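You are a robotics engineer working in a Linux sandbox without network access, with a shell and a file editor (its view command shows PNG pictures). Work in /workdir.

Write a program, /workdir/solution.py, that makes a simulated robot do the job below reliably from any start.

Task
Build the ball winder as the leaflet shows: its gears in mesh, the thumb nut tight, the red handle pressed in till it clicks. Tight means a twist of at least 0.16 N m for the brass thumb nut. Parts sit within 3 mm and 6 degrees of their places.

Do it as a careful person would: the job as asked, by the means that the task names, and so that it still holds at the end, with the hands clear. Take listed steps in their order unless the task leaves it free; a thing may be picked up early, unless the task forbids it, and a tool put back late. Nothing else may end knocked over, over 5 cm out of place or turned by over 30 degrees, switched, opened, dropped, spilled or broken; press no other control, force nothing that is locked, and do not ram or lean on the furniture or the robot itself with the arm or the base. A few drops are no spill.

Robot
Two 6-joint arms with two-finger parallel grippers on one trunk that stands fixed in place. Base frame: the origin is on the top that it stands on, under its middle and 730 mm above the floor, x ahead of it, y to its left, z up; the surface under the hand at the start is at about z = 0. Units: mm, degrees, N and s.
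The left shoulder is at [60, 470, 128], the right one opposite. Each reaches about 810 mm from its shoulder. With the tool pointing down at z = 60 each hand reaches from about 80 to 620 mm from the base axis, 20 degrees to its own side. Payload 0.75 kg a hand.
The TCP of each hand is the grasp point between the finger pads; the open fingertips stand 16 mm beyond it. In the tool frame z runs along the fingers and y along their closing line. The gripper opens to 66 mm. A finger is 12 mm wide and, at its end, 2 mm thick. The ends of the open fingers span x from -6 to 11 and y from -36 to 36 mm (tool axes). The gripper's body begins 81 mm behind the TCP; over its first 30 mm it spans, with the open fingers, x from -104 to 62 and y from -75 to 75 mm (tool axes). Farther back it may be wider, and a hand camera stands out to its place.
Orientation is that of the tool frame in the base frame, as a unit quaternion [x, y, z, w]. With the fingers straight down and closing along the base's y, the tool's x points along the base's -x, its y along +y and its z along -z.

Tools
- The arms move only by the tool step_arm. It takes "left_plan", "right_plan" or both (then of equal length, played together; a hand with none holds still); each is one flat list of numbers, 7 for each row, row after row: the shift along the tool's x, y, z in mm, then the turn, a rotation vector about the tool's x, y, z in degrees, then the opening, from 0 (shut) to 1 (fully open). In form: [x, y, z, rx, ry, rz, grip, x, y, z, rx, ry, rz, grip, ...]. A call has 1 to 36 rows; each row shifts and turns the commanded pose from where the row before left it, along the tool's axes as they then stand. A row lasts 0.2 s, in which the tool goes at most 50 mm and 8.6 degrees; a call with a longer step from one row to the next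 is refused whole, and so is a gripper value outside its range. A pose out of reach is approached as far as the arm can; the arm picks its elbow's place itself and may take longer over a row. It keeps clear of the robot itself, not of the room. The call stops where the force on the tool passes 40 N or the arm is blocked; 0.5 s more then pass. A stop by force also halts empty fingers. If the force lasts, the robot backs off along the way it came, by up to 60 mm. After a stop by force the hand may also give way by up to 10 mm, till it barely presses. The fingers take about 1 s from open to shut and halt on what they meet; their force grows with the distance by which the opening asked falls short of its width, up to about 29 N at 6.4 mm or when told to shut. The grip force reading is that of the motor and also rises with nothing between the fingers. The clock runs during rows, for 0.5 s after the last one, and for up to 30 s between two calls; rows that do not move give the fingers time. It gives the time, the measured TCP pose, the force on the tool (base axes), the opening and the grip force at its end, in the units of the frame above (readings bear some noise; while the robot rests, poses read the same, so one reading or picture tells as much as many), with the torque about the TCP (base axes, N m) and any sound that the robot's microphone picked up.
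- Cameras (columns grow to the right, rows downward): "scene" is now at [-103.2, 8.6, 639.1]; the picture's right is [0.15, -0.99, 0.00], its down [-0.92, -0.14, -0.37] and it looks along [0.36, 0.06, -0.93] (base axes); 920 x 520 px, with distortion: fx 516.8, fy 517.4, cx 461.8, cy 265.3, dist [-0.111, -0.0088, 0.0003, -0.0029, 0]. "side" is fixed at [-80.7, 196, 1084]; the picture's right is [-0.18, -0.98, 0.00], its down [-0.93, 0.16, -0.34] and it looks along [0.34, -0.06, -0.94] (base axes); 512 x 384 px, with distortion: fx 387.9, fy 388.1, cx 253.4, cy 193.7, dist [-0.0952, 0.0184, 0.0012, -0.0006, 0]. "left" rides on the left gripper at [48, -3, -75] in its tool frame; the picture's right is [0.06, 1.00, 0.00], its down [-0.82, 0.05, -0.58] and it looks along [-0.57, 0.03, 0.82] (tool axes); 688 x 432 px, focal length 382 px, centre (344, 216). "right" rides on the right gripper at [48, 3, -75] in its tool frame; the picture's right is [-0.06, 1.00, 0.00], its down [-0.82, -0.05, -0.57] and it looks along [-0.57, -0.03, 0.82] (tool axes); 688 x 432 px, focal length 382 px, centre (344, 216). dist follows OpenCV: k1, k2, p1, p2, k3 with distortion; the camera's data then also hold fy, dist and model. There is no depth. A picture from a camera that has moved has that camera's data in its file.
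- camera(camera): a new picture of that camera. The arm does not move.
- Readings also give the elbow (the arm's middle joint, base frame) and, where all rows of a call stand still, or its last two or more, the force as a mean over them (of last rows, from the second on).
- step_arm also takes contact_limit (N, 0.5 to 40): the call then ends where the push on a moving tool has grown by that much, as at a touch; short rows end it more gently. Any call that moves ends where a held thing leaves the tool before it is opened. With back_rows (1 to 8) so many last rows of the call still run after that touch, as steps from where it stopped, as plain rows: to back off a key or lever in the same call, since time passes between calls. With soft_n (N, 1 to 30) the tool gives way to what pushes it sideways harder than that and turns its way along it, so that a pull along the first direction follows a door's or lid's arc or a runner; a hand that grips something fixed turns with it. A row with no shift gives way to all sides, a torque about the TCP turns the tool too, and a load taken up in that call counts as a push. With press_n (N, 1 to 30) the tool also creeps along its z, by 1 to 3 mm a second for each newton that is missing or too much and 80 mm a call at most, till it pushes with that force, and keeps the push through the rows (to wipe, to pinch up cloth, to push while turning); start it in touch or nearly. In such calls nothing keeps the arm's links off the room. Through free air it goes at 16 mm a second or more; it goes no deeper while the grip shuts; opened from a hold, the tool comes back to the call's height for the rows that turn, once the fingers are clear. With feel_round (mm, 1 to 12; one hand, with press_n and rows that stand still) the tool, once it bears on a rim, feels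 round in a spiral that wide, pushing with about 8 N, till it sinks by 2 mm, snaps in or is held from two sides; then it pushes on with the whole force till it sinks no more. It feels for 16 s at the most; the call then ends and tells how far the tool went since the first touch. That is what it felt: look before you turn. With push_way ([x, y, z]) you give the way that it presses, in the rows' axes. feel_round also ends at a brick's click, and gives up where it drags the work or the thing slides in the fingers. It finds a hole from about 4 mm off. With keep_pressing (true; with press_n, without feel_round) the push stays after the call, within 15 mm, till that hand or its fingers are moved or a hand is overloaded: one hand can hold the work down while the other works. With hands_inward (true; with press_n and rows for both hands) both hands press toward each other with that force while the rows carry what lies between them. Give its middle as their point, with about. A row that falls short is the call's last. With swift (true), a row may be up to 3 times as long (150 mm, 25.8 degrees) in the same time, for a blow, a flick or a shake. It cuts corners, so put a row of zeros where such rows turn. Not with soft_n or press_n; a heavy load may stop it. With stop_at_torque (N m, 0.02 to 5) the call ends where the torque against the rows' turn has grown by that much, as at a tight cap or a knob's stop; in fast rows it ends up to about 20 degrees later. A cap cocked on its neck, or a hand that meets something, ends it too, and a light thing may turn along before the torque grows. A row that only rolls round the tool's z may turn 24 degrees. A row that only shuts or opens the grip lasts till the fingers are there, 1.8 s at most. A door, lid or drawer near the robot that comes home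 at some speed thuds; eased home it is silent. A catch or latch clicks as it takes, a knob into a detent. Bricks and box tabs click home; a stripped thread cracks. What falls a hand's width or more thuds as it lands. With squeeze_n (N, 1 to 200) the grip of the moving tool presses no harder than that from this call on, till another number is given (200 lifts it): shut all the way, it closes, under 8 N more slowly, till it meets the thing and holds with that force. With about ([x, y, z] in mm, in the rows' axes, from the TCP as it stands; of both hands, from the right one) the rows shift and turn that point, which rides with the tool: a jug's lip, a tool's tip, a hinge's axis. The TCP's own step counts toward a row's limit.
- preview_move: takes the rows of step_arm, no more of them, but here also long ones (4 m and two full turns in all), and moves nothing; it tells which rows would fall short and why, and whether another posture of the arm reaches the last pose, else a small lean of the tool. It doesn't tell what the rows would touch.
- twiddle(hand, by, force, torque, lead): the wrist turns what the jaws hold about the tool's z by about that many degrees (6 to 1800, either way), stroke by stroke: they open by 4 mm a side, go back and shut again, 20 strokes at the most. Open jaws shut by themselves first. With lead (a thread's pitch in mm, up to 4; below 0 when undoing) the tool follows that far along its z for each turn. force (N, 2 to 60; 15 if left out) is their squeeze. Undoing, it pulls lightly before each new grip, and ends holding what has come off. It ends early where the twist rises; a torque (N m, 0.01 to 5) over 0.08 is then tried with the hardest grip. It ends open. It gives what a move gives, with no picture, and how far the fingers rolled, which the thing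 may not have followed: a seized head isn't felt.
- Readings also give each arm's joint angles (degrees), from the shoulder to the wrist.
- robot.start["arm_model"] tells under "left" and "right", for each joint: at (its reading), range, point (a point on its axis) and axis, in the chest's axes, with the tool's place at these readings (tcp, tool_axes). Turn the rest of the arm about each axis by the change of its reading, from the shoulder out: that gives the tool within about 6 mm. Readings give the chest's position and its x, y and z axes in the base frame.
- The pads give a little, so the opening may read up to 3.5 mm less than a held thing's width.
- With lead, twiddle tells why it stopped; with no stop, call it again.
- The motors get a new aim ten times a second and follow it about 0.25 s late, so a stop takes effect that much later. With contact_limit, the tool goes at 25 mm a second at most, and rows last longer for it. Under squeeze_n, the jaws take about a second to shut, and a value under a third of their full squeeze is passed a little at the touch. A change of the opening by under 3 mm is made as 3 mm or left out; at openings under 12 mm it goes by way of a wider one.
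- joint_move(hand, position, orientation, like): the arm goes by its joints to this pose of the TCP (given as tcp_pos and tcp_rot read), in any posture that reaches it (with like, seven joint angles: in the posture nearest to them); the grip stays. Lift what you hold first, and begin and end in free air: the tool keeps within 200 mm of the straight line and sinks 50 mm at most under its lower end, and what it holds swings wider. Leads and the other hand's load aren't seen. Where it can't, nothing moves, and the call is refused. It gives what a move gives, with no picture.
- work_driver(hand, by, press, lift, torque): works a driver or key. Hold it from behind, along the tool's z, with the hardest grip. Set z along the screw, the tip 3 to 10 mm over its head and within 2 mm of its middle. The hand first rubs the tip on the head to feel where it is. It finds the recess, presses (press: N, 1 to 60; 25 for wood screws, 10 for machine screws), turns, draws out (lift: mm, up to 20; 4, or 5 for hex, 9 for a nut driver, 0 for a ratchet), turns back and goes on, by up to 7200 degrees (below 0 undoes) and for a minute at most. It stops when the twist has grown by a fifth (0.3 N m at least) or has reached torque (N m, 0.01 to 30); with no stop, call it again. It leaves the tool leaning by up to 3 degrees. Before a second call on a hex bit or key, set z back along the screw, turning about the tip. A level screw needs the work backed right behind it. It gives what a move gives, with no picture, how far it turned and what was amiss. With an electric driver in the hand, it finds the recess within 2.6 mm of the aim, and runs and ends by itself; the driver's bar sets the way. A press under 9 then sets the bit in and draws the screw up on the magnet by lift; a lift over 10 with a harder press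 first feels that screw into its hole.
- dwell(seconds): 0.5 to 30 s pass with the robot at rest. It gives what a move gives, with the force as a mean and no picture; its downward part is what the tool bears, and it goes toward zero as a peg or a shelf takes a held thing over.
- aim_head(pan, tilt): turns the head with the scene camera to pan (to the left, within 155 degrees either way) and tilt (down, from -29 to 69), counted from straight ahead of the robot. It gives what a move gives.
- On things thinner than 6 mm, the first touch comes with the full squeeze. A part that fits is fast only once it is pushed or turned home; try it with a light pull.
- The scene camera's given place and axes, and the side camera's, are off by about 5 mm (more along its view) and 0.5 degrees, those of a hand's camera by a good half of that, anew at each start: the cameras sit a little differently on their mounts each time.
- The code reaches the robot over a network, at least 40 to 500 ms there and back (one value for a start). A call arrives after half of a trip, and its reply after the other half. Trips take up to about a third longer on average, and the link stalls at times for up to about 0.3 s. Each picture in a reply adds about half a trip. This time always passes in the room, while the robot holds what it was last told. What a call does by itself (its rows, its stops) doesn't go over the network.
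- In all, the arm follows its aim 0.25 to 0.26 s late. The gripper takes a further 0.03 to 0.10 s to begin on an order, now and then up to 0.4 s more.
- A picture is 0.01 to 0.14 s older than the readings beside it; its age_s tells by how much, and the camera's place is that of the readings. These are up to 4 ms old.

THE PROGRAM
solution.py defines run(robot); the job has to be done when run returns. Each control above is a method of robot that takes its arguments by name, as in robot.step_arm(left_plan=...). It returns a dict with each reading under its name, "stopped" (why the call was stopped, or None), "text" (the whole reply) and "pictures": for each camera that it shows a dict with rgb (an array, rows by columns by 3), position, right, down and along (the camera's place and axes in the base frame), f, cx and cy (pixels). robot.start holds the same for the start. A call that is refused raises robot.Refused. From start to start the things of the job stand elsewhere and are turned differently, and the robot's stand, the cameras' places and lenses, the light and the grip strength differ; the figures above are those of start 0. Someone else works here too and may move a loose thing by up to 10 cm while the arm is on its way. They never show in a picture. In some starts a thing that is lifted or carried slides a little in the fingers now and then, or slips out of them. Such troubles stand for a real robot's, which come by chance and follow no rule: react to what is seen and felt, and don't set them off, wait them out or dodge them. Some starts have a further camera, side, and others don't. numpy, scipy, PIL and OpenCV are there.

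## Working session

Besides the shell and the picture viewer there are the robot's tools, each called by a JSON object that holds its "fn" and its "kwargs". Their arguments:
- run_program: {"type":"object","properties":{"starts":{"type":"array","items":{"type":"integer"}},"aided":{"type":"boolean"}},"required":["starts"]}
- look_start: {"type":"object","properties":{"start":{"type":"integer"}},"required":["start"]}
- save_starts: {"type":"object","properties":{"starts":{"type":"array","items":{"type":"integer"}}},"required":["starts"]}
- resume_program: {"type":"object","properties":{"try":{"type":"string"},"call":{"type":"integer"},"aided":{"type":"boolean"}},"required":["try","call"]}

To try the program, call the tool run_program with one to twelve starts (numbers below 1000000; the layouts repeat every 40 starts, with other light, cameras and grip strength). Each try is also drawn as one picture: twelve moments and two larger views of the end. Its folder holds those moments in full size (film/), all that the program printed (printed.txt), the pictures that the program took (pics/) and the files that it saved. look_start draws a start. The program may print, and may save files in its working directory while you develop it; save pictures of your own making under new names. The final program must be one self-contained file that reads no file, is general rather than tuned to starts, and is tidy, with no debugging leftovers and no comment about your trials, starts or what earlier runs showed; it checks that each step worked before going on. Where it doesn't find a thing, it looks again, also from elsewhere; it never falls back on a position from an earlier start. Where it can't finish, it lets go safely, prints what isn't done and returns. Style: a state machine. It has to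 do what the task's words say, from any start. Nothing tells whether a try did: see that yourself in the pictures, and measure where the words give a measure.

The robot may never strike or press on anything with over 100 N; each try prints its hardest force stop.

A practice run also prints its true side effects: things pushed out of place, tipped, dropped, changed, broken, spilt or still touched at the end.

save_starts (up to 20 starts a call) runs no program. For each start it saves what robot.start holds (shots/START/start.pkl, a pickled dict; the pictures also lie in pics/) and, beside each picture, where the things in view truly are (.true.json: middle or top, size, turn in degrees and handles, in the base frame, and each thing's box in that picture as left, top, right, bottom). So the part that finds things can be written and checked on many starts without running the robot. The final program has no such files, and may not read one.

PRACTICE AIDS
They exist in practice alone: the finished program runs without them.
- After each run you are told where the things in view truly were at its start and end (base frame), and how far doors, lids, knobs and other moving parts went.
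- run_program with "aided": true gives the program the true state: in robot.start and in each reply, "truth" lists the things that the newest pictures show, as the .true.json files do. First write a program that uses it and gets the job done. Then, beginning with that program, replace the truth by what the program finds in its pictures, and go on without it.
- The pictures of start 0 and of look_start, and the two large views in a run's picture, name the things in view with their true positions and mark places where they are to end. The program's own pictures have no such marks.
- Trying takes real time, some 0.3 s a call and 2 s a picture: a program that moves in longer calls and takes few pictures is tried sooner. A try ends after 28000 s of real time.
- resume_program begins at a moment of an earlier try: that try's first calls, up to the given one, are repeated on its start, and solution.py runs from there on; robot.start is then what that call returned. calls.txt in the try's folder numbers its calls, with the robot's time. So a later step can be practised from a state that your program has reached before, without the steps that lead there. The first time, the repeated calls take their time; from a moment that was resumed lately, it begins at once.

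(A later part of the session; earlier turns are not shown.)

```bash
cd /workdir && cat src/c_things.py src/d_sight.py
```

```text
# ---------------------------------------------------------------- solids

Solid = namedtuple("Solid", "pose half round")


def drum(radius, low, high, x=0.0, y=0.0):
    return Solid(frame((x, y, (low + high) / 2)), np.array([radius, radius, (high - low) / 2]), True)


def block(half_x, half_y, low, high, x=0.0, y=0.0):
    return drum(0, low, high, x, y)._replace(half=np.array([half_x, half_y, (high - low) / 2]), round=False)


def placed(pose, solids):
    return [solid._replace(pose=pose @ solid.pose) for solid in solids]


def hidden(solids, points, eye, grow):
    """Which points the solids, grown by so much, hide from the eye."""
    hit = np.zeros(len(points), bool)
    for solid in solids:
        back, half = inverse(solid.pose), np.maximum(solid.half + grow, 0.1)
        start = carry(back, points)
        way = carry(back, eye) - start + 1e-9
        ends = np.stack([(-half - start) / way, (half - start) / way])
        enter, leave = ends.min(0), ends.max(0)
        if solid.round:
            square = np.sum(way[:, :2] ** 2, 1)
            middle = -np.sum(start[:, :2] * way[:, :2], 1) / square
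            rest = middle ** 2 - (np.sum(start[:, :2] ** 2, 1) - half[0] ** 2) / square
            chord = np.sign(rest) * np.sqrt(np.abs(rest))
            enter[:, 0], leave[:, 0] = middle - chord, middle + chord
        hit |= np.maximum(enter.max(1), 0) < np.minimum(leave.min(1), 1)
    return hit


def gaps(solids, points):
    """Each point's distance from the nearest solid, below zero inside."""
    least = np.full(len(points), np.inf)
    for solid in solids:
        own = np.abs(carry(inverse(solid.pose), points))
        if solid.round:
            own[:, 0], own[:, 1] = np.hypot(own[:, 0], own[:, 1]), 0
        over = own - solid.half
        least = np.minimum(least, np.linalg.norm(np.maximum(over, 0), axis=1) + np.minimum(over.max(1), 0))
    return least


# ---------------------------------------------------------------- the kit

BOARD_TOP, BASE_TOP, WASHER_TOP = 9.0, 37.0, 38.5
SPINDLE_Y, GEAR_Y, WHEEL_Y, GUIDE_Y = 45.0, 2.7, -74.6, 120.0
POST_TOPS = {SPINDLE_Y: 89.5, GEAR_Y: 59.5, WHEEL_Y: 82.0}
BOARD = block(115, 300, 0, BOARD_TOP, 45, -5)
BASE = block(60, 140, BOARD_TOP, BASE_TOP)
HOLDER = block(16, 41, BOARD_TOP, 26.7, 105, 220)
POSTS = [drum(4, BASE_TOP, top, 0, y) for y, top in POST_TOPS.items()]
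FIXTURES = [BOARD, BASE, HOLDER]
TABLE = block(2000, 2000, -50, 0)
# Behind the board stand the leaflet, leaning back, and other people's things.
BACKDROP = block(200, 900, -200, 600, 200, 0)._replace(pose=frame((190, 0, 0), (0, 25, 0)) @ frame((200, 0, 200)))
KIT_OUTLINE = np.vstack(
    [rectangle(60, 140, BASE_TOP, ANY),
     moved(frame((45, -5, 0)), rectangle(111, 295.8, BOARD_TOP, DARK, 6.0)),
     moved(frame((105, 220, 0)), rectangle(16.1, 41.1, 26.6, ANY)),
     ring((0, GUIDE_Y, BASE_TOP), 4.2, DARK, 16), ring((105, 195, 26.6), 4.5, DARK, 12)]
    + [ring((0, y, WASHER_TOP), 9.1, ANY, 20) for y in POST_TOPS])
KIT_OUTLINE[:200, 9:] = (0.8, 0.55, -0.2)


def ground(points):
    """The height of the table, board, base or holder under each point."""
    height = np.zeros(len(points))
    for solid in (BOARD, HOLDER, BASE):
        over = np.all(np.abs(points[:, :2] - solid.pose[:2, 3]) < solid.half[:2], 1)
        height[over] = solid.pose[2, 3] + solid.half[2]
    return height


# ---------------------------------------------------------------- the parts

def tooth_outline(count, shape, tone):
    """The edge of a gear's face at z = 0; shape lists (radius, half width) from root to tip."""
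    edges = [samples([[shape[-1][0], 0, 0]], (0, 1, 0), (1, 0, 0), tone)]
    gap = heading(180 / count)
    edges.append(samples([shape[0][0] * gap], np.cross(UP, gap), gap, tone))
    for side in (1, -1):
        for (r0, w0), (r1, w1) in zip(shape, shape[1:]):
            out = unit([w0 - w1, side * (r1 - r0), 0])
            edges.append(line((r0, side * w0, 0), (r1, side * w1, 0), out, tone, 1.5))
    return np.vstack([moved(frame(turn=(0, 0, 360 * k / count)), np.vstack(edges)) for k in range(count)])


class Part:
    """A turned part: its profile lists (radius, z) from the middle of its foot to its top."""

    def __init__(self, name, tone, profile, holes=(), teeth=0, shape=None):
        self.name, self.tone, self.teeth = name, tone, teeth
        self.profile = np.array(profile, float)
        self.height = self.profile[-1, 1]
        self.middle = self.height / 2 * UP
        self.radius = shape[-1][0] if teeth else self.profile[:, 0].max()
        self.walls = [(a, b) for a, b in zip(self.profile, self.profile[1:]) if b[1] > a[1]]
        self.core = [drum(min(a[0], b[0]), a[1], b[1]) for a, b in self.walls]
        self.solids = [drum(max(a[0], b[0]), a[1], b[1]) for a, b in self.walls]
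        steps = unit(np.diff(self.profile, axis=0))
        faces = np.c_[steps[:, 1], -steps[:, 0]]
        rims, self.faces, self.corner = [], [], []
        for k, (radius, z) in enumerate(self.profile[1:-1]):
            if teeth and k < 2:
                rim = moved(frame(z * UP), tooth_outline(teeth, shape, tone))
            else:
                rim = ring(z * UP, radius, tone, int(np.clip(2 * radius, 16, 64)))
            rims.append(rim)
            self.faces.append(np.stack([out * rim[:, 6:9] + up * UP for out, up in faces[k:k + 2]], 1))
            self.corner.append(np.full(len(rim), wrap(bearing(steps[k + 1]) - bearing(steps[k]))))
        self.rims, self.faces, self.corner = np.vstack(rims), np.vstack(self.faces), np.concatenate(self.corner)
        self.hull = self.rims[::1 + len(self.rims) // 250, :3]
        self.holes = [(ring((x, 0, z), radius, DARK, 16), 1 if z else -1) for x, z, radius in holes]
        if teeth:
            self.solids[0] = drum(self.radius, 0, self.profile[2, 1])
            self.walls = self.walls[1:]

    def outline(self, eye):
        """The edges that show from this eye, in the part's own frame."""
        facing = np.einsum("nki,ni->nk", self.faces, eye - self.rims[:, :3]) > 0
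        crease = facing.all(1) & (np.abs(self.corner) > 30)
        rims = self.rims.copy()
        rims[crease, 9:] = ANY
        edges = [rims[crease | ((facing[:, 0] != facing[:, 1]) & (self.corner > 0))]]
        edges += [flanks(eye, low, high, self.tone, 2.5) for low, high in self.walls if high[1] - low[1] > 3]
        edges += [hole for hole, side in self.holes if side * (eye[2] - hole[0, 2]) > 20]
        edges = np.vstack(edges)
        return edges[~hidden(self.core, edges[:, :3], eye, -0.3)]

    def resting(self, pose):
        """The pose let down, or raised, until the part touches the ground."""
        hull = carry(pose, self.hull)
        return shifted(pose, np.max(ground(hull) - hull[:, 2]) * UP)


class LoopedPart(Part):
    """A turned part on a steel pin, with a wire loop on top in the plane of its x axis."""

    def __init__(self, name, tone, profile, pin, centre, radius, wire):
        super().__init__(name, tone, profile)
        along, across = np.radians(np.mgrid[-60:241:8, -90:91:15]).reshape(2, -1, 1)
        out = np.cos(along) * (1, 0, 0) + np.sin(along) * UP
        self.pin, self.normals = pin, np.cos(across) * out + np.sin(across) * (0, 1, 0)
        self.loop = centre * UP + radius * out + wire * self.normals
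        self.solids.append(block(radius + wire, wire, self.height, centre + radius + wire))

    def outline(self, eye):
        edges, views = super().outline(eye), unit(eye - self.loop)
        edges[edges[:, 2] < self.pin, 9:] = ANY
        loop = samples(self.loop, unit(np.cross(self.normals, views)), self.normals, ANY)
        return np.vstack([edges, loop[np.abs(np.sum(self.normals * views, 1)) < 0.1]])


GEAR = Part("small gear", ORANGE, [(0, 0), (20.2, 0), (20.2, 12), (11, 12), (11, 22), (0, 22)],
            [(0, 22, 4.15), (0, 0, 4.15)], 14, [(20.2, 2.83), (24, 2.69), (27.5, 1.0)])
WHEEL = Part("crank wheel", TEAL, [(0, 0), (48.1, 0), (48.1, 12), (14, 12), (14, 30), (0, 30)],
             [(0, 30, 4.15), (0, 0, 4.15)], 30, [(48.1, 2.96), (52, 2.42), (55.1, 0.83)])
NUT = Part("thumb nut", WARM, [(0, 0), (9, 0), (9, 4), (13.3, 4), (13.3, 13.8), (0, 13.8)],
           [(0, 13.8, 3.3), (0, 0, 3.3)])
SPINDLE = Part("spindle", WHITE, [(0, 0), (19, 0), (19, 28), (44.2, 28), (44.2, 32), (18.4, 32), (17.6, 101.8),
                                  (20, 104.3), (20, 111.6), (17, 115), (0, 115)])
HANDLE = Part("handle", RED, [(0, 0), (2.8, 0), (3.7, 0.9), (3.7, 10.8), (6.3, 10.8), (5.75, 38.5), (9.15, 53.3),
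                              (9.1, 67), (5.8, 71), (0, 71)])
GUIDE = LoopedPart("yarn guide", DARK, [(0, 0), (2.9, 0), (4, 1.2), (4, 16), (6.5, 16), (6.5, 66), (3, 70), (0, 70)],
                   15.5, 92.9, 9.55, 1.65)
PARTS = [GEAR, SPINDLE, WHEEL, NUT, HANDLE, GUIDE]
CRANK_RADIUS, WHEEL_FACE, NUT_PITCH = 37.0, 12.0, 1.0
# ---------------------------------------------------------------- finding things

MAT_SPOTS = np.array([[x, y, BOARD_TOP] for x in range(-60, 151, 10) for y in range(-290, 281, 10)], float)
MAT_SPOTS = MAT_SPOTS[ground(MAT_SPOTS) == BOARD_TOP]
WORK_AREA = block(200, 420, -50, 50, 50, 0)
WORK_GRID = np.array([[x, y, 20] for x in range(-125, 226, 50) for y in range(-400, 401, 50)], float)

# Tests on the log ratios red/green and green/blue and the log brightness, against the mat's.
COLOURS = {
    GEAR: lambda a, b, light: (b > 0.55) & (a > 0.52 * b) & (a < 1.2 * b) & (a + b > 1.1),
    SPINDLE: lambda a, b, light: (light > 0.3) & (np.abs(a) < 0.25) & (b < 0.25),
    WHEEL: lambda a, b, light: a < -0.3,
    NUT: lambda a, b, light: (b > 0.6) & (a < 0.5 * b),
    HANDLE: lambda a, b, light: (a > 0.45) & (b < 0.45 * a),
    GUIDE: lambda a, b, light: (light < -0.5) & (np.abs(a) < 0.25) & (np.abs(b) < 0.3),
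}

# Tilts in which a part comes to rest: as it is laid out, leaning on an edge, and after a tumble.
STANCES = {
    GEAR: ((0,), (16, 30), (90, 155, 180)),
    SPINDLE: ((0,), (10,), (47, 106, 180)),
    WHEEL: ((0,), (8, 18, 30), (156, 180)),
    NUT: ((0,), (18, 45), (90,)),
    HANDLE: ((85,), (73, 98), (0, 180)),
    GUIDE: ((90,), (78, 102), (0,)),
}

Sighting = namedtuple("Sighting", "pose quality")


def tints(shot, grey):
    level = np.log(shot.rgb + 10) - grey
    return level[..., 0] - level[..., 1], level[..., 1] - level[..., 2], level[..., 1]


def mat_grey(shot, solids):
    """The mat's colour in this picture, or None if too little of it shows."""
    spots = MAT_SPOTS[shot.sees(carry(inverse(shot.pose), MAT_SPOTS))]
    spots = spots[~hidden(solids, spots + UP, shot.pose[:3, 3], 0)]
    if len(spots) < 25:
        return None
    level = np.log(shot.colours(shot.pixels(spots)) + 10)
    return np.median(level[level[:, 1] >= np.percentile(level[:, 1], 40)], 0)


def patches(shot, mask, z):
    """The outlines of a mask's patches, laid on the level z."""
    mask = cv2.morphologyEx((mask & (shot.blocked == 0)).astype(np.uint8), cv2.MORPH_OPEN, np.ones((3, 3)))
    contours = cv2.findContours(mask, cv2.RETR_EXTERNAL, cv2.CHAIN_APPROX_NONE)[0]
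    return [shot.on_level(c, z)[:, :2].astype(np.float32) for c in contours if len(c) > 12]


def kit_edges(eye, solids):
    points = KIT_OUTLINE[:, :3]
    return KIT_OUTLINE[~(hidden([BASE, HOLDER], points, eye, -0.5) | hidden(POSTS + solids, points, eye, 1.0))]


def fit_kit(shot, place, covariance, solids, reaches=(8, 5, 3, 2), search=0):
    """Fits the kit's edges; place(x) is the camera's pose."""
    view = (shot, lambda x: inverse(place(x)), lambda pose: kit_edges(inverse(pose)[:3, 3], solids))
    return fit_outlines([view], covariance, reaches, search)


def find_kit(shot):
    """The kit's pose in the robot's frame from a picture of the head, or None."""
    level = np.log(shot.rgb + 10).reshape(-1, 3)
    a, b, light = tints(shot, np.median(level[level[:, 1] > np.median(level[:, 1])], 0))
    wood = cv2.morphologyEx(((b > 0.17) & (b < 0.6) & (a > 0.05)).astype(np.uint8), cv2.MORPH_OPEN, np.ones((7, 7)))
    found = []
    for patch in patches(shot, wood > 0, BASE_TOP):
        centre, (across, along), yaw = cv2.minAreaRect(patch)
        if across > along:
            across, along, yaw = along, across, yaw + 90
        if not (90 < across < 190 and 220 < along < 360):
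            continue
        for turn in (0, 180):
            guess = frame((*centre, 0), (0, 0, yaw + turn))
            fit = fit_kit(shot, lambda x: inverse(nudged(guess, x)) @ shot.pose,
                          np.diag([15, 15, 5, 0.6, 0.6, 4]) ** 2, [], (12, 8, 5, 3, 2), 20)
            kit = nudged(guess, fit.x)
            found.append(Sighting(frame((*kit[:2, 3], 0), (0, 0, bearing(kit[:, 0]))), fit.support))
    best = max(found, key=lambda sighting: sighting.quality, default=None)
    return best.pose if best and best.quality > 0.55 else None


def part_edges(part, eye, pose, solids):
    """The part's edges, in its own frame, that an eye sees past the other solids."""
    edges = part.outline(carry(inverse(pose), eye))
    return edges[~hidden(solids, carry(pose, edges[:, :3]), eye, -0.8)]


def refine(part, pose, shots, solids, spread, axes=np.eye(3), reaches=(8, 5, 3, 2)):
    """Fits a part's pose to pictures; spread is the doubt of its middle, then of its turn, along the axes."""
    middle = carry(pose, part.middle)

    def at(x):
        return frame(middle + axes @ x[:3], axes @ x[3:]) @ shifted(pose, -middle)

    def view(shot):
        back = inverse(shot.pose)
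        return (shot, lambda x: back @ at(x),
                lambda seen: part_edges(part, shot.pose[:3, 3], shot.pose @ seen, solids))

    fit = fit_outlines([view(shot) for shot in shots], np.diag(spread) ** 2.0, reaches)
    return Sighting(at(fit.x), fit.support * min(fit.count / 20, 1))


def stances(part, tilts):
    for tilt in tilts:
        count = 1 if tilt % 180 == 0 else 24 if part.height > 50 and 60 < tilt < 120 else 8
        for way in np.arange(count) * 360 / count:
            for spin in np.arange(3) * 120 / part.teeth if part.teeth else [0]:
                yield frame(turn=tilt * heading(way)) @ frame(turn=(0, 0, spin))


def doubt_at_rest(part, pose):
    """How far a resting part may be off: hardly at all in height and tilt if it stands flat."""
    if abs(pose[2, 2]) > 0.999:
        return 4, 4, 1, 0.5, 0.5, 8
    return 4, 4, 4, 8, 8, 8


def rest_on_ray(part, pose, shot, pixel):
    """The part at rest where its middle shows at this pixel."""
    for _ in range(3):
        middle = carry(pose, part.middle)
        pose = shifted(pose, shot.on_level(pixel, middle[2])[0] - middle)
        rested = part.resting(pose)
        pose = shifted(pose, 0.7 * (rested[:3, 3] - pose[:3, 3]))
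    return rested


def slide(part, pose, shot, solids, reach):
    """The pixel, within reach mm, at which the part's middle fits best, and the score there."""
    eye, middle = shot.pose[:3, 3], carry(pose, part.middle)
    edges = moved(inverse(shot.pose) @ pose, part_edges(part, eye, pose, solids))
    edges = edges[edges[:, 9:].any(1) & shot.sees(edges[:, :3])]
    if len(edges) < 12:
        return shot.pixels(middle), 0.0
    shift, score = shot.best_shift(edges, int(reach * shot.focal[0] / np.linalg.norm(middle - eye)) + 1)
    return shot.pixels(middle) + shift, score


def match_near(part, guesses, shot, solids, reach, spread, axes=np.eye(3)):
    """The best fit near some guessed poses of a part that need not rest on the ground."""
    slid = sorted(((*slide(part, pose, shot, solids, reach), pose) for pose in guesses), key=lambda s: -s[1])
    found = []
    for pixel, _, pose in slid[:3]:
        middle = carry(pose, part.middle)
        way = unit(shot.rays(pixel)[0]) * np.linalg.norm(middle - shot.pose[:3, 3])
        found.append(refine(part, shifted(pose, shot.pose[:3, 3] + way - middle), [shot], solids, spread, axes))
    return max(found, key=lambda sighting: sighting.quality)


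def match_again(part, pose, others, shot, solids, reach, spread, axes=np.eye(3)):
    """Confirms a known pose, unless a fit farther off or near one of the other guesses is clearly better."""
    kept = refine(part, pose, [shot], solids, np.divide(spread, 2), axes, (4, 3, 2))
    found = match_near(part, [pose] + others, shot, solids, reach, spread, axes)
    return found if 1 - found.quality < (0.55 if part is GUIDE else 0.85) * (1 - kept.quality) else kept


def match_resting(part, tilts, places, shot, solids, reach):
    """Fits of a part that rests with one of these tilts near one of these places."""
    slid = []
    for place in places:
        for stance in stances(part, tilts):
            pose = part.resting(shifted(stance, place - carry(stance, part.middle)))
            slid.append((*slide(part, pose, shot, solids, reach), pose))
    slid.sort(key=lambda entry: -entry[1])
    poses = [rest_on_ray(part, pose, shot, pixel) for pixel, score, pose in slid[:4] if score > 0.1]
    return [refine(part, pose, [shot], solids, doubt_at_rest(part, pose)) for pose in poses]


def coloured(part, pose, shot, mask, solids):
    """The share of the part's unhidden body that has its colour in the picture."""
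    body = carry(pose, part.hull * (0.7, 0.7, 0.9) + 0.1 * part.middle)
    body = body[shot.sees(carry(inverse(shot.pose), body)) & ~hidden(solids, body, shot.pose[:3, 3], -0.8)]
    u, v = np.round(shot.pixels(body)).astype(int).T
    return float(np.mean(mask[v, u])) if len(body) else 0.0


def places_of(part, shot, mask):
    """Where patches of the part's colour lie in the work area, the likeliest first."""
    area = max(np.pi * part.radius ** 2, 1.4 * part.radius * part.height)
    found = []
    for patch in patches(shot, mask, BOARD_TOP + min(part.height / 2, part.radius)):
        centre = np.array([*cv2.minAreaRect(patch)[0], 0.0])
        share = cv2.contourArea(patch) / area
        if gaps([WORK_AREA], centre[None])[0] < 0 and 0.08 < share < 4:
            found.append((abs(np.log(share)), centre))
    return [place for _, place in sorted(found, key=lambda entry: entry[0])][:4]


def find_part(part, shot, grey, solids, near=None, mounts=()):
    """Looks for a part in these upright poses, then lying near a given place, then wherever else it may show."""
    mask = COLOURS[part](*tints(shot, grey))
    groups = [] if near is None else [([near], 12 + part.height / 5)]
    if part in (SPINDLE, GUIDE):
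        groups.append((WORK_GRID[shot.sees(carry(inverse(shot.pose), WORK_GRID))], 30))
    else:
        groups += [([place], 8 + part.height / 5) for place in places_of(part, shot, mask)]
    best = Sighting(None, 0.0)
    if mounts:
        pose, quality = match_near(part, mounts, shot, solids, 2, (0.7, 0.7, 3, 1, 1, 5))
        best = Sighting(pose, 1.2 * quality * min(0.3 + coloured(part, pose, shot, mask, solids), 1))
    for tilts, likelihood in zip(STANCES[part], (1.0, 0.9, 0.8)):
        for places, reach in groups:
            if best.quality > 0.8 * likelihood or not tilts:
                break
            for pose, quality in match_resting(part, tilts, places, shot, solids, reach):
                quality *= min(0.5 + coloured(part, pose, shot, mask, solids), 1) * likelihood
                if tilts is STANCES[part][1] and np.ptp(ground(carry(pose, 1.3 * part.hull))) == 0:
                    quality *= 0.7
                best = max(best, Sighting(pose, quality), key=lambda sighting: sighting.quality)
    return best


def find_crank_hole(wheel, shot, solids):
    """The wheel's pose turned by whole teeth so that its x axis points at the handle's hole, if that shows."""
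    found, eye = [Sighting(wheel, 0.0)], shot.pose[:3, 3]
    for tooth in range(WHEEL.teeth):
        pose = wheel @ frame(turn=(0, 0, tooth * 360 / WHEEL.teeth))
        inner, outer = (carry(pose, ring((CRANK_RADIUS, 0, WHEEL_FACE), radius, ANY, 12)[:, :3]) for radius in (2.2, 7))
        if np.all(shot.sees(carry(inverse(shot.pose), outer)) & ~hidden(solids + placed(pose, WHEEL.core[1:]), inner, eye, 1)):
            inside, around = (np.log(shot.colours(shot.pixels(points)) + 10) @ (1, -0.5, -0.5) for points in (inner, outer))
            redder = np.median(inside) - np.percentile(around, 75)
            found.append(Sighting(pose, redder * (redder > 0.25)))
    return max(found, key=lambda sighting: sighting.quality)
```

```bash
cd /workdir && cat src/e_arm.py src/f_hand.py src/g_bench.py
```

```text
# ---------------------------------------------------------------- the arm's build

def finger_outline(width):
    """The edges of the fingers that a hand camera sees, in the tool's frame."""
    edges = []
    for side in (1, -1):
        near, far, root, outer, back = (np.array([x, side * (y + width / 2), z]) for x, y, z in (
            (7.0, 0, 16.6), (-1.8, 0, 16.5), (-22.06, 5.65, -39.1), (8.2, 2.6, 15.4), (16.2, 19.5, -24.0)))
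        edges += [line(near, far + (1, 0, 0), (0, -side, 0), DARK, 1.0),
                  line(0.97 * far + 0.03 * root, root, (0, -side, 0), DARK, 2.4),
                  line(outer, back, (1, 0, 0.5), DARK, 2.2)]
    return np.vstack(edges)


def finger_cover(shot, mount, width):
    """The pixels that the fingers cover, with a margin."""
    cover = np.zeros((shot.height, shot.width), np.uint8)
    blade = [(8.2, 0, 16.6), (-1.8, 0, 16.5), (-26, 6.7, -50), (-26, 25, -50), (18.5, 25, -35), (8.2, 2.2, 16.6)]
    knuckle = [(x, y, z) for x, z in ((28, -42), (30, -55), (10, -62), (20, -35)) for y in (5, 28)]
    for side in (1, -1):
        for piece in (blade, knuckle):
            corners = (np.array(piece) + (0, width / 2, 0)) * (1, side, 1)
            pixels = np.round(shot.project(carry(inverse(mount), corners))).astype(np.int32)
            cv2.fillConvexPoly(cover, cv2.convexHull(pixels), 1)
    return cv2.dilate(cover, np.ones((11, 11), np.uint8))


def hand_points(width):
    """Points on the fingers, then on the gripper's body and cameras, in the tool's frame."""
    fingers = [(x, side * (width / 2 + y), z)
               for z in (16, 10, 3, -5, -14, -24, -38, -52, -66)
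               for x in np.linspace(max(-2 - 0.37 * (16 - z), -26), min(8 + 0.25 * (16 - z), 30), 4)
               for y in (0.1 * (16 - z), min(2 + 0.44 * (16 - z), 28)) for side in (1, -1)]
    rail = [(x, y, z) for x in (-24, 0, 24) for y in np.linspace(-76, 76, 9) for z in (-80, -100, -125)]
    cameras = [(x, y, z) for y in (-26, 0, 26)
               for x, z in ((44, -70), (63, -70), (63, -95), (-45, -90), (-65, -90), (-85, -90),
                            (-105, -90), (-105, -115), (-105, -140))]
    wrist = [(*(48 * heading(angle))[:2], z) for angle in range(0, 360, 45) for z in (-150, -190, -230)]
    return np.array(fingers), np.array(rail + cameras + wrist)


def hand_solids(width):
    """Rough solids of the fingers, then of the gripper's body, cameras and wrist, in the tool's frame."""
    fingers = [block(half, thick, low, high, 2, side * (width / 2 + thick))
               for side in (1, -1) for half, thick, low, high in ((8, 4, -4, 16), (16, 9, -35, -4), (27, 14, -80, -35))]
    return fingers + [block(26, 77, -130, -79), block(11, 27, -97, -68, 53), block(42, 27, -145, -86, -64),
                      drum(50, -240, -125)]


def hand_gap(link, width):
    """The least gap between two hands, fingers against fingers aside; link is one's pose in the other's frame."""
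    points, body = np.vstack(hand_points(width)), hand_solids(width)[6:]
    return min(gaps(body, carry(pose, points)).min() for pose in (link, inverse(link)))


class Chain:
    """An arm's six moving joints, in the robot's frame."""

    def __init__(self, model, reading):
        self.used = [k for k, axis in enumerate(model["axis"]) if np.any(axis)]
        chest = frame(reading["chest position"])
        self.points = carry(chest, model["point"])[self.used]
        self.axes = unit(np.array(model["axis"])[self.used])
        self.at = np.array(model["at"])[self.used]
        self.range = np.array(model["range"])[self.used]
        self.tool = chest @ frame(model["tcp"])
        self.tool[:3, :3] = Rotation.from_matrix(np.transpose(model["tool_axes"])).as_matrix()

    def forward(self, joints):
        """The tool's pose, and its twist for a degree of each joint."""
        pose, points, axes = np.eye(4), [], []
        for point, axis, angle in zip(self.points, self.axes, joints - self.at):
            points.append(carry(pose, point))
            axes.append(pose[:3, :3] @ axis)
            turn = frame(turn=axis * angle)
            turn[:3, 3] = point - turn[:3, :3] @ point
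            pose = pose @ turn
        pose = pose @ self.tool
        points, axes = carry(inverse(pose), points), np.array(axes) @ pose[:3, :3]
        return pose, np.hstack([np.radians(np.cross(points, axes)), axes]).T

    def solve(self, target, joints):
        """The joint angles near the given ones that reach a pose, or None."""
        weights = np.array([1, 1, 1, 4, 4, 4.0])
        for _ in range(30):
            pose, jacobian = self.forward(joints)
            miss = twist_of(inverse(pose) @ target) * weights
            if np.linalg.norm(miss) < 0.02:
                return joints
            jacobian = jacobian * weights[:, None]
            step = np.linalg.solve(jacobian.T @ jacobian + 0.01 * np.eye(6), jacobian.T @ miss)
            joints = joints + step / max(1, np.abs(step).max() / 25)
        return None

    def posture(self, target):
        """Joint angles with the elbow up that reach a pose well inside their ranges, or None."""
        swivel, sense = bearing(carry(target, (0, 0, -200)) - self.points[0]), self.axes[0, 2]
        roll = wrap(swivel - bearing(target[:3, 2] - target[:3, 0]))
        joints = self.solve(target, np.array([sense * swivel, 10, 85, 0, 85, sense * roll]))
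        if joints is None:
            return None
        joints[5] = wrap(joints[5])
        inside = np.all((joints > self.range[:, 0] + 6) & (joints < self.range[:, 1] - 6))
        return joints if inside and joints[2] > 22 and joints[4] > 8 and abs(joints[3]) < 100 else None
# ---------------------------------------------------------------- the hands

class Setback(Exception):
    """A step did not work; the message says how."""


class Drift:
    """Learns, as a Gaussian process over the joint angles, how the tool lies off its reading."""

    STEADY = np.diag(np.square([0.7] * 6 + [3, 3, 3, 3, 3, 3.5] + [8, 8, 2, 0.3, 0.3, 0.8]))
    SMOOTH = np.diag(np.square([0.1, 0.2, 0.25, 0.3, 0.3, 0.4]))
    LOCAL = np.diag(np.square([0.4, 0.4, 0.5, 0.2, 0.2, 0.2]))
    SINGLE = np.diag(np.square([0.2, 0.2, 0.3, 0.08, 0.08, 0.08]))

    def __init__(self, chain):
        self.chain, self.sites, self.evidence, self.pull = chain, [], [], []
        self.mix, self.weights = np.zeros((0, 0)), np.zeros(0)

    def site(self, joints):
        pose, jacobian = self.chain.forward(joints)
        back, outer = pose[:3, :3].T, np.zeros((6, 6))
        outer[:3, :3] = outer[3:, 3:] = back
        outer[:3, 3:] = np.radians(back @ np.cross(np.eye(3), pose[:3, 3]).T)
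        return joints, np.hstack([jacobian, np.eye(6), outer])

    def kernel(self, left, right):
        (qa, a), (qb, b) = (map(np.array, zip(*sites)) for sites in (left, right))
        apart = np.sum(((qa[:, None] - qb) * (1, 1, 1, 1, 1, 0.5)) ** 2, 2)[:, None, :, None]
        steady = np.einsum("iak,jbk->iajb", a @ self.STEADY, b)
        smooth = np.einsum("iak,jbk->iajb", a[..., :6] @ self.SMOOTH, b[..., :6])
        total = steady + smooth * np.exp(-apart / 2400) + self.LOCAL[:, None] * np.exp(-apart / 200)
        return total.reshape(6 * len(left), -1)

    def expect(self, joints):
        """The tool's twist off its reading at these joint angles, and its covariance."""
        here = [self.site(joints)]
        covariance = self.kernel(here, here) + self.SINGLE
        if not self.sites:
            return np.zeros(6), covariance
        link = self.kernel(here, self.sites)
        return link @ self.weights, covariance - link @ self.mix @ link.T

    def learn(self, joints, fit):
        """Takes in a fit that was made round the expected twist."""
        twist, covariance = self.expect(joints)
        self.pull.append(fit.evidence @ (twist + fit.x) + np.linalg.solve(covariance, fit.x))
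        self.evidence.append(fit.evidence)
        self.sites.append(self.site(joints))
        for notes in (self.pull, self.evidence, self.sites):
            del notes[3:-50]
        evidence = block_diag(*self.evidence)
        kernel = self.kernel(self.sites, self.sites) + np.kron(np.eye(len(self.sites)), self.SINGLE)
        gain = np.linalg.inv(np.eye(len(kernel)) + evidence @ kernel)
        self.mix, self.weights = gain @ evidence, gain @ np.concatenate(self.pull)


class Hand:
    """One arm with its gripper and camera. Its poses are true poses in the kit's frame."""

    def __init__(self, bench, side):
        self.bench, self.side, self.sense = bench, side, 1 if side == "left" else -1
        self.chain = Chain(bench.reading["arm_model"][side], bench.reading)
        self.drift = Drift(self.chain)
        self.mount = inverse(self.read) @ Shot(bench.picture(side)).pose
        self.aim, self.slack = self.joints, np.zeros(6)
        self.opening, self.grey = FULL_OPENING, np.full(3, 4.6)
        self.load = self.held = None

    def value(self, name):
        return self.bench.reading[f"{self.side}_{name}"]

    @property
    def read(self):
        pose = frame(self.value("tcp_pos"))
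        pose[:3, :3] = Rotation.from_quat(self.value("tcp_rot")).as_matrix()
        return pose

    @property
    def joints(self):
        angles = np.array(self.value("joint angles"))[self.chain.used]
        exact = self.chain.solve(self.read, angles)
        return angles if exact is None else exact

    @property
    def pose(self):
        return nudged(inverse(self.bench.kit) @ self.read, self.drift.expect(self.joints)[0])

    @property
    def width(self):
        return self.value("grip_width")

    @property
    def shoulder(self):
        return carry(inverse(self.bench.kit), self.chain.points[0])

    @property
    def holds(self):
        return self.load is not None and self.width > 5

    def joints_for(self, target):
        """The joint readings at which the tool truly is at a pose, or None."""
        joints = self.chain.posture(self.bench.kit @ target)
        if joints is None:
            return None
        twist = self.drift.expect(joints)[0]
        return self.chain.solve(self.bench.kit @ target @ inverse(frame(twist[:3], twist[3:])), joints)

    # -- moving

    def play(self, rows, **options):
        """Runs rows of six numbers at the present opening; tells why they stopped, if they did."""
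        for first in range(0, len(rows), 36):
            plan = [float(v) for row in rows[first:first + 36] for v in (*row, self.opening / FULL_OPENING)]
            stopped = self.bench.call("step_arm", **{f"{self.side}_plan": plan}, **options)["stopped"]
            if stopped:
                self.aim, self.slack = self.joints, np.zeros(6)
                return stopped
        return None

    def roll(self, angle, step, **options):
        """Turns the tool about its own axis, clockwise as it looks."""
        count = int(abs(angle) / step) + 1
        self.aim = self.aim + np.eye(6)[5] * angle * np.sign(self.chain.forward(self.aim)[1][5, 5])
        return self.play([np.eye(6)[5] * angle / count] * count + [np.zeros(6)] * 2, **options)

    def push(self, force, rows=3, **options):
        """Presses along the tool, which leaves every joint's slack taken up that way."""
        self.play([np.zeros(6)] * rows, press_n=force, **options)
        self.aim = self.joints
        way = np.linalg.solve(self.chain.forward(self.aim)[1], np.eye(6)[2])
        self.slack = self.play_at(self.read) * np.clip(20 * way, -1, 1)

    def play_at(self, pose):
        """How far each joint trails its aim through friction, which grows with the reach."""
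        reach = np.linalg.norm((carry(pose, (0, 0, -100)) - self.chain.points[0])[:2])
        return np.array([0.12, max(0.0027 * (reach - 100), 0.3), 0.4, 0.18, 0.22, 0.18])

    def rows_to(self, targets, step):
        """Rows along straight lines through the targets that also take up the joints' slack."""
        rows, joints, forward = [], self.joints, lambda angles: self.chain.forward(angles)[0]
        for target in targets:
            start, end = joints, self.joints_for(target)
            if end is None:
                raise Setback(f"the {self.side} arm cannot reach there")
            first, last = forward(start), forward(end)
            length = np.linalg.norm(last[:3, 3] - first[:3, 3])
            turn = max(np.abs(end - start).max(), np.linalg.norm(turn_of(inverse(first) @ last)))
            count = int(max(length / step, turn / 4.5)) + 1
            for share in np.arange(1, count + 1) / count:
                share -= 0.4 * np.sin(2 * np.pi * share) / (2 * np.pi)
                pose = forward(start + share * (end - start))
                pose[:3, 3] = first[:3, 3] + share * (last[:3, 3] - first[:3, 3])
                reached = self.chain.solve(pose, joints)
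                if reached is None:
                    raise Setback(f"the {self.side} arm finds no way there")
                slack = np.clip(self.slack + 6 * (reached - joints), -self.play_at(pose), self.play_at(pose))
                aim = self.aim + reached - joints + slack - self.slack
                rows += split_row(inverse(forward(self.aim)) @ forward(aim))
                self.aim, self.slack, joints = aim, slack, reached
        return rows

    def glide(self, *targets, step=28.0, **options):
        aim, slack = self.aim, self.slack
        try:
            rows = self.rows_to(targets, step)
        except Setback:
            self.aim, self.slack = aim, slack
            raise
        return self.play(rows + [np.zeros(6)], **options)

    def settle(self, target, point=(0, 0, 0), across=0.8, along=1.5, tries=6):
        """Corrects the tool until a point of it is this near its target, across and along the tool."""
        for left in range(tries, -1, -1):
            off = inverse(target) @ self.pose
            miss = carry(off, point) - point
            if np.hypot(miss[0], miss[1]) < across and abs(miss[2]) < along and np.linalg.norm(turn_of(off)) < 1.0:
                return True
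            if not left or self.glide(target, step=10):
                return False

    def back_off(self, distance):
        """Draws the tool back along its axis, as far as the arm can."""
        try:
            self.glide(backed(self.pose, distance), step=14)
        except Setback:
            self.play([np.eye(6)[2] * -distance / 4] * 4)
            self.aim, self.slack = self.joints, np.zeros(6)

    def open(self, width):
        self.opening = float(np.clip(width, 0, FULL_OPENING))
        self.play([np.zeros(6)] * 2)

    # -- seeing

    def find_mount(self):
        """Fits the camera's seat on the gripper to the edges of the open fingers."""
        shot, edges, fits = Shot(self.bench.picture(self.side)), finger_outline(self.width), []
        for depth in (-7, -3.5, 0, 3.5, 7):
            guess = nudged(self.mount, (0, 0, depth, 0, 0, 0))
            fit = fit_outlines([(shot, lambda x: inverse(nudged(guess, x)), lambda pose: edges)],
                               np.diag([2, 2, 3, 0.3, 0.3, 0.3]) ** 2, (12, 8, 5, 3, 2), 20)
            fits.append(Sighting(nudged(guess, fit.x), fit.support))
        return max(fits, key=lambda sighting: sighting.quality)

    def look(self):
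        """A picture with its true pose, found from the kit's edges where these show."""
        shot, joints = Shot(self.bench.picture(self.side)), self.joints
        shot.blocked = finger_cover(shot, self.mount, self.width)
        tool, covariance = self.pose, self.drift.expect(joints)[1]
        doubt = np.sqrt(np.diag(covariance))
        search = int(min(6 * np.hypot(doubt[:2].max(), 3 * doubt[3:5].max()), 70))
        solids = self.bench.loads() + self.bench.standing() + self.bench.beside(self)
        fit = fit_kit(shot, lambda x: nudged(tool, x) @ self.mount, covariance, solids,
                      *(((20, 12, 8, 5, 3, 2), search) if search > 12 else ((6, 4, 3, 2), 0)))
        shot.anchored = fit.support > 0.6 and fit.count > 25
        if shot.anchored:
            self.drift.learn(joints, fit)
        shot.pose = self.pose @ self.mount
        grey = mat_grey(shot, FIXTURES + solids)
        self.grey = self.grey if grey is None else grey
        return shot


def split_row(step):
    """A step as one row, or as several where it is too long for one."""
    twist = twist_of(step)
    count = int(max(np.linalg.norm(twist[:3]) / 48, np.linalg.norm(twist[3:]) / 8.3)) + 1
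    turn = frame(turn=-twist[3:] / count)[:3, :3]
    return [np.r_[np.linalg.matrix_power(turn, k) @ twist[:3], twist[3:]] / count for k in range(count)]
# ---------------------------------------------------------------- the bench

class Bench:
    """The robot's link, and what is known about the things round it."""

    def __init__(self, robot):
        self.robot, self.reading = robot, robot.start
        self.kit, self.placed = np.eye(4), False
        self.poses, self.heard = {}, ""
        self.left, self.right = self.hands = [Hand(self, "left"), Hand(self, "right")]

    def call(self, name, **arguments):
        try:
            self.reading = getattr(self.robot, name)(**arguments)
        except self.robot.Refused as refusal:
            raise Setback(f"{name} was refused: {refusal}") from refusal
        self.heard += str(self.reading.get("heard", ""))
        return self.reading

    def picture(self, camera):
        return self.robot.camera(camera=camera)["pictures"][camera]

    def other(self, hand):
        return self.right if hand is self.left else self.left

    def standing(self, but=None):
        """The solids of the parts that lie or sit somewhere."""
        return [solid for part, pose in self.poses.items() if part is not but for solid in placed(pose, part.solids)]

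    def loads(self):
        return [solid for hand in self.hands if hand.load for solid in placed(hand.pose @ hand.held, hand.load.solids)]

    def beside(self, hand):
        """The solids of the other hand."""
        other = self.other(hand)
        return placed(other.pose, hand_solids(other.width))

    def obstacles(self, but=None):
        """All that a hand must keep clear of, the ground aside."""
        body = [drum(58, 0, 60), drum(38, 0, 700, -5, 0)]
        for hand in self.hands:
            x, y = hand.chain.points[0, :2]
            body += [drum(105, 0, 22, x, y), drum(72, 0, 190, x, y)]
        return [BASE, HOLDER] + POSTS + placed(inverse(self.kit), body) + self.standing(but)

    def travel(self, hand, target, step=28.0):
        """Takes a hand up, across and down to a pose, no higher than the way needs."""
        start, end = hand.pose, hand.joints_for(target)
        if end is None:
            raise Setback(f"the {hand.side} arm cannot reach there")
        points = np.vstack(hand_points(hand.width))
        if hand.load:
            points = np.vstack([points, carry(hand.held, hand.load.hull)])
        way, first = [], hand.joints
        for share in np.linspace(0, 1, 25):
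            pose = inverse(self.kit) @ hand.chain.forward(first + share * (end - first))[0]
            pose[:3, 3] = start[:3, 3] + share * (target[:3, 3] - start[:3, 3])
            way.append(pose)
        solids, level, room = self.obstacles() + self.beside(hand) + [BOARD, TABLE], None, -np.inf
        for height in np.arange(min(start[2, 3], target[2, 3]), 330, 12.0):
            if room > 16 or hand.joints_for(raised(target, height)) is None:
                break
            gap = gaps(solids, np.vstack([carry(raised(pose, height), points) for pose in way])).min()
            if gap > room + 1:
                level, room = height, gap
        stops = [raised(pose, level) for pose in (start, target) if level > pose[2, 3] + 3]
        stops = [pose for pose in stops if hand.joints_for(pose) is not None]
        stopped = hand.glide(*stops, target, step=step)
        if stopped:
            raise Setback(f"the {hand.side} arm was stopped: {stopped}")

    def parking(self, hand):
        shoulder = hand.chain.points[0]
        return inverse(self.kit) @ hand_pose(shoulder * (1, 0.96, 0) + (160, 0, 240), 0)

    def parked(self, hand):
        return np.linalg.norm(hand.pose[:3, 3] - self.parking(hand)[:3, 3]) < 40

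    def park(self, hand):
        """Takes a hand out of the way, to its own side."""
        if not self.parked(hand):
            self.travel(hand, self.parking(hand))

    def overview(self, pan, tilt):
        """A picture from the head with its true pose, or None if the kit does not show in it."""
        if np.abs(np.subtract(self.reading["head pan, tilt"], (pan, tilt))).max() > 2:
            self.call("aim_head", pan=pan, tilt=tilt)
        shot = Shot(self.picture("scene"))
        given = inverse(self.kit) @ shot.pose
        fit = fit_kit(shot, lambda x: nudged(given, x), np.diag([5, 5, 8, 1, 1, 1.0]) ** 2,
                      self.standing(), search=12)
        shot.pose = nudged(given, fit.x)
        return shot if fit.support > 0.5 else None
```

```bash
cd /workdir && cat src/h_plans.py
```

```text
# ---------------------------------------------------------------- planning grasps and seats

# The fingers close on a part at height z of its axis, which then lies at (x, 0, depth) in the tool's frame.
Hold = namedtuple("Hold", "z x depth width")
TOP_HOLDS = {GEAR: Hold(19, 2, 11, 22), SPINDLE: Hold(108, 2, 0, 40), WHEEL: Hold(23, 2, 8, 28),
             NUT: Hold(9, 0, 11, 26.6), HANDLE: Hold(60, 2, 5, 18.3), GUIDE: Hold(56, 2, 6, 13)}
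SIDE_HOLDS = {SPINDLE: [Hold(62, 2, 3, 36)],
              HANDLE: [Hold(25, 3, 11.5, 12), Hold(18, 3, 11.5, 12.4), Hold(33, 3, 11.5, 11.7), Hold(59, 3, 9, 18.3)],
              GUIDE: [Hold(27, 3, 11.5, 13), Hold(50, 3, 11.5, 13)]}
CLEAR_OPENING, NARROW_OPENING = 20.0, 11.0
# The cost of setting a part down on the way, to take it anew.
RELAY = 40.0

# Where a part's foot ends, and how far above that it first meets its post or hole.
Seat = namedtuple("Seat", "place rise")
SEATS = {GEAR: Seat((0, GEAR_Y, WASHER_TOP), 21.3), SPINDLE: Seat((0, SPINDLE_Y, WASHER_TOP), 51.3),
         WHEEL: Seat((0, WHEEL_Y, WASHER_TOP), 43.8), NUT: Seat((0, WHEEL_Y, 70.2), 11.8),
         HANDLE: Seat((-CRANK_RADIUS, WHEEL_Y, WASHER_TOP + 1.2), 10.8), GUIDE: Seat((0, GUIDE_Y, 21.0), 16.0)}
GUIDE_STAND = frame((105, 245, 11))

Grasp = namedtuple("Grasp", "hand pose hold opening")


def grasp_pose(pose, hold, spin, lean):
    """The tool on a part: lean turns it about its closing line, from along the part's axis."""
    return (pose @ frame(hold.z * UP, (0, 0, spin)) @ frame(turn=(0, lean, 0))
            @ np.diag([-1.0, 1, -1, 1]) @ frame((-hold.x, 0, -hold.depth)))


def tilt_of(tool):
    return angle_between(tool[:3, 2], -UP)


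def crowding(poses, width, solids):
    """A cost for each pose of the tool that grows as it comes near the solids, the ground or the backdrop."""
    fingers, body = hand_points(width)

    def least(points, things):
        return gaps(things, np.vstack([carry(pose, points) for pose in poses])).reshape(len(poses), -1).min(1)

    def short(gap, wanted):
        return np.maximum(wanted - gap, 0)

    nearest = least(fingers, solids)
    return (short(nearest, 6) ** 2 + 20 * short(nearest, 1.5) ** 2 + 8 * short(least(fingers, [BOARD, TABLE]), 1.5) ** 2
            + short(least(body, solids + [BOARD, TABLE]), 20) ** 2 / 8
            + short(least(np.vstack([fingers, body]), [BACKDROP]), 10) / 2)


def strain(hand, poses):
    """A cost for reaching all these poses; infinite if one is out of reach."""
    cost = 0.0
    for pose in poses:
        joints = hand.chain.posture(hand.bench.kit @ pose)
        if joints is None:
            return np.inf
        cost = max(cost, max(70 - joints[2], 0) / 4 + max(abs(joints[5]) - 120, 0) / 8 + (joints[5] / 90) ** 2)
    return cost


def cheapest(options, extra):
    """The option of least cost and that cost, of (cost, option) pairs; extra(option) adds to each."""
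    best, least = None, np.inf
    for cost, option in sorted(options, key=lambda pair: pair[0]):
        if cost >= least:
            break
        cost += extra(option)
        if cost < least:
            best, least = option, cost
    return best, least


def seat_of(bench, part):
    """The place of a part's foot in the finished winder."""
    if part is HANDLE:
        return carry(bench.poses[WHEEL], (CRANK_RADIUS, 0, 0)) * (1, 1, 0) + SEATS[part].place[2] * UP
    return np.array(SEATS[part].place, float)


def mounts_of(bench, part):
    """The upright poses in which a part may stand on its post or in its hole."""
    if part is HANDLE and WHEEL not in bench.poses:
        return []
    return [shifted(stance, seat_of(bench, part) + height * UP)
            for height in np.arange(0, SEATS[part].rise - 2, 6) for stance in stances(part, [0])]


def is_mounted(bench, part, pose):
    """Whether the part has entered its post or hole."""
    x, y, z = pose[:3, 3] - seat_of(bench, part)
    return np.hypot(x, y) < 4 and -6 < z < SEATS[part].rise - 1 and pose[2, 2] > 0.97


def plan_seat(bench, hand, part, held, step=20):
    """The pose in which a part held like this is best seated, and its cost."""
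    seats = [frame(seat_of(bench, part), (0, 0, spin)) for spin in range(0, 360, 180 if part is GUIDE else step)]
    tools = [seat @ inverse(held) for seat in seats]
    solids = [solid for solid in bench.obstacles(but=part) if gaps([solid], seats[0][None, :3, 3] + UP)[0] > 0]
    costs = crowding(tools, TOP_HOLDS[part].width + CLEAR_OPENING, solids) + tilt_of(tools[0]) ** 2 / 40
    # The camera finds more of the kit's edges when it looks away from the robot.
    costs += [1 + tool[0, 0] for tool in tools]
    above = (SEATS[part].rise + 25) * UP
    return cheapest(zip(costs, seats),
                    lambda seat: strain(hand, [seat @ inverse(held), shifted(seat, above) @ inverse(held)]))


def seat_costs(bench, part):
    """For each hand, the cost of seating a part that it holds from the top."""
    held = inverse(grasp_pose(np.eye(4), TOP_HOLDS[part], 0, 0))
    return {hand: plan_seat(bench, hand, part, held, 45)[1] for hand in bench.hands}


def grasp_options(part, pose):
    """Tool poses that close across the part's axis and point about down, each with its hold and lean."""
    up = pose[2, :3]
    level = bearing(up) if up[2] < 0.9995 else 0.0
    for spin in (0, 180) if part is GUIDE and up[2] > 0.9 else level + np.arange(0, 360, 15):
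        plumb = bearing((up[2], up @ heading(spin)))
        leans = [(TOP_HOLDS[part], 0.0)]
        leans += [(hold, plumb + more) for hold in SIDE_HOLDS.get(part, []) for more in (0, 12, -12, 25, -25)
                  if 60 < abs(plumb + more) < 125]
        if 10 < abs(plumb) < 60:
            leans += [(TOP_HOLDS[part], share * plumb) for share in (0.35, 0.7, 1)]
        for hold, lean in leans:
            tool = grasp_pose(pose, hold, spin, lean)
            if tilt_of(tool) < 42:
                yield tool, hold, lean


def plan_grasp(bench, part, before=None):
    """The best way to take a part with its seat in mind; before is a grasp to stay near."""
    pose, solids, seating = bench.poses[part], bench.obstacles(but=part), seat_costs(bench, part)
    options = []
    for tool, hold, lean in grasp_options(part, pose):
        for room in (CLEAR_OPENING, NARROW_OPENING):
            cost = (crowding([tool, backed(tool, 25)], hold.width + room, solids).max()
                    + tilt_of(tool) ** 2 / 60 + (CLEAR_OPENING - room) / 2)
            if hold is TOP_HOLDS[part]:
                cost += abs(lean) / 4
            else:
                cost += SIDE_HOLDS[part].index(hold)
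            for hand in bench.hands:
                change = 0 if before is None else (np.linalg.norm(twist_of(inverse(before.pose) @ tool)) / 4
                                                   + 20 * (hand is not before.hand))
                options.append((cost + change, Grasp(hand, tool, hold, hold.width + room)))

    def onward(grasp):
        cost, held = strain(grasp.hand, [grasp.pose, backed(grasp.pose, 50)]), inverse(grasp.pose) @ pose
        if cost == np.inf:
            return cost
        if grasp.hold is not TOP_HOLDS[part]:
            return cost + min(seating[bench.other(grasp.hand)] + takeovers(part, held)[0][0], RELAY)
        plain = part is not GUIDE and held[2, 2] < -0.999
        return cost + min(seating[grasp.hand] if plain else plan_seat(bench, grasp.hand, part, held, 45)[1], RELAY)

    grasp, cost = cheapest(options, onward)
    if cost > 200:
        raise Setback(f"there is no way to grasp the {part.name}")
    return grasp


def takeovers(part, held):
    """The other hand's grasps from the top on a part held like this, in the part's frame; the cheapest first."""
    hold = TOP_HOLDS[part]
    spins = (0, 180) if part is GUIDE else bearing(held[1, :2]) + np.arange(0, 360, 45)
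    tools = [grasp_pose(np.eye(4), hold, spin, 0) for spin in spins]
    apart = hold.z - carry(inverse(held), (3, 0, 11))[2]
    gap = [min(apart + 2, *(hand_gap(held @ backed(tool, distance), 40) for distance in (0, 25, 50))) for tool in tools]
    return sorted(((max(26 - least, 0) ** 2 / 4, tool) for least, tool in zip(gap, tools)), key=lambda pair: pair[0])


def plan_meeting(bench, giver):
    """Where in the air the giver should hold its part, and the other hand's grasp on it from the top."""
    part, taker = giver.load, bench.other(giver)
    hold, solids, options = TOP_HOLDS[part], bench.obstacles(), []
    place = carry(inverse(bench.kit), (215, 0, 0)) + (0, -15, 165 + part.radius)
    grasps = [(cost, tool) for cost, tool in takeovers(part, giver.held) if cost < 30]
    for way in np.sign(taker.chain.points[0, 1]) * 90 + np.array([0, 25, -25, 50, -50]):
        for tilt in (45, 30, 60):
            for spin in range(0, 360, 20):
                pose = frame(place, way * UP) @ frame(turn=(0, tilt, 0)) @ frame(-hold.z / 2 * UP, spin * UP)
                offer = pose @ inverse(giver.held)
                if tilt_of(offer) < 70:
                    options += [(cost + (tilt_of(offer) ** 2 + tilt ** 2) / 200, (offer, pose @ tool)) for cost, tool in grasps]
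    meeting, _ = cheapest(options, lambda pair: crowding(pair, 40, solids).sum() + strain(giver, [pair[0], backed(pair[0], 60)])
                          + strain(taker, [pair[1], backed(pair[1], 70)]))
    if meeting is None:
        raise Setback("the hands cannot meet")
    return meeting[0], Grasp(taker, meeting[1], hold, hold.width + CLEAR_OPENING + 6)


def plan_rest(bench, hand):
    """A free place on the mat, near both arms, and the pose of the tool that sets its load down there."""
    part, solids, options = hand.load, bench.obstacles(), []
    plumb = hand_pose((0, 0, 0), 0)
    lean = angle_between((plumb @ hand.held)[:3, 2], UP)
    stance = UP if lean < 60 else unit((plumb @ hand.held)[:3, 2] * (1, 1, 0)) if lean < 125 else -UP
    level = turn_of(swing((plumb @ hand.held)[:3, 2], stance))
    tool = frame(turn=level * min(1, 25 / max(np.linalg.norm(level), 1))) @ plumb
    middle = carry(inverse(bench.kit), (0, 0, 0))[1]
    for x in (95, 110, 125):
        for y in range(-200, 201, 25):
            for yaw in range(0, 360, 45):
                pose = frame(turn=(0, 0, yaw)) @ tool @ hand.held
                pose = part.resting(shifted(pose, (x, middle + y, 0) - carry(pose, part.middle)))
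                hull = carry(pose, part.hull)
                room = min(gaps(solids, hull).min(), gaps([TABLE], hull).min() + 200 * (np.ptp(ground(hull)) == 0))
                options.append((max(30 - room, 0) ** 2 / 8 + abs(y) / 5, pose @ inverse(hand.held)))
    width = hand.width + CLEAR_OPENING
    tool, _ = cheapest(options, lambda pose: crowding([pose], width, solids)[0] + strain(hand, [pose, backed(pose, 50)]))
    if tool is None:
        raise Setback(f"there is no place to set the {part.name} down")
    return tool


def views_of(bench, place):
    """Hands and poses from which their cameras see a place from near by; the nearer hand first."""
    for hand in sorted(bench.hands, key=lambda hand: np.linalg.norm(hand.shoulder - place)):
        for turn in (0, 70, -70):
            yaw = bearing(place - hand.shoulder) + turn
            views = [hand_pose(place * (1, 1, 0) - 10 * heading(yaw) + level * UP, yaw) for level in (130, 200)]
            clear = crowding(views, FULL_OPENING, bench.obstacles()) < 15
            yield from [(hand, view) for view, free in zip(views, clear) if free and hand.joints_for(view) is not None][:1]


def room_to_roll(bench, hand, sense):
    """How far the tool can turn about its axis, one way or the other, within its range and clear of things."""
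    angles = sense * np.arange(10, 240, 10)
    wrist = hand.joints[5] + angles * np.sign(hand.chain.forward(hand.joints)[1][5, 5])
    tools = [hand.pose @ frame(turn=angle * UP) for angle in angles]
    solids = [solid for solid in bench.obstacles() if gaps([solid], carry(hand.pose, [20 * UP]))[0] > 15]
    free = (np.abs(wrist) < 160) & (crowding(tools, hand.width, solids) < 6)
    return sense * 10.0 * np.argmin(np.r_[free, False])
```

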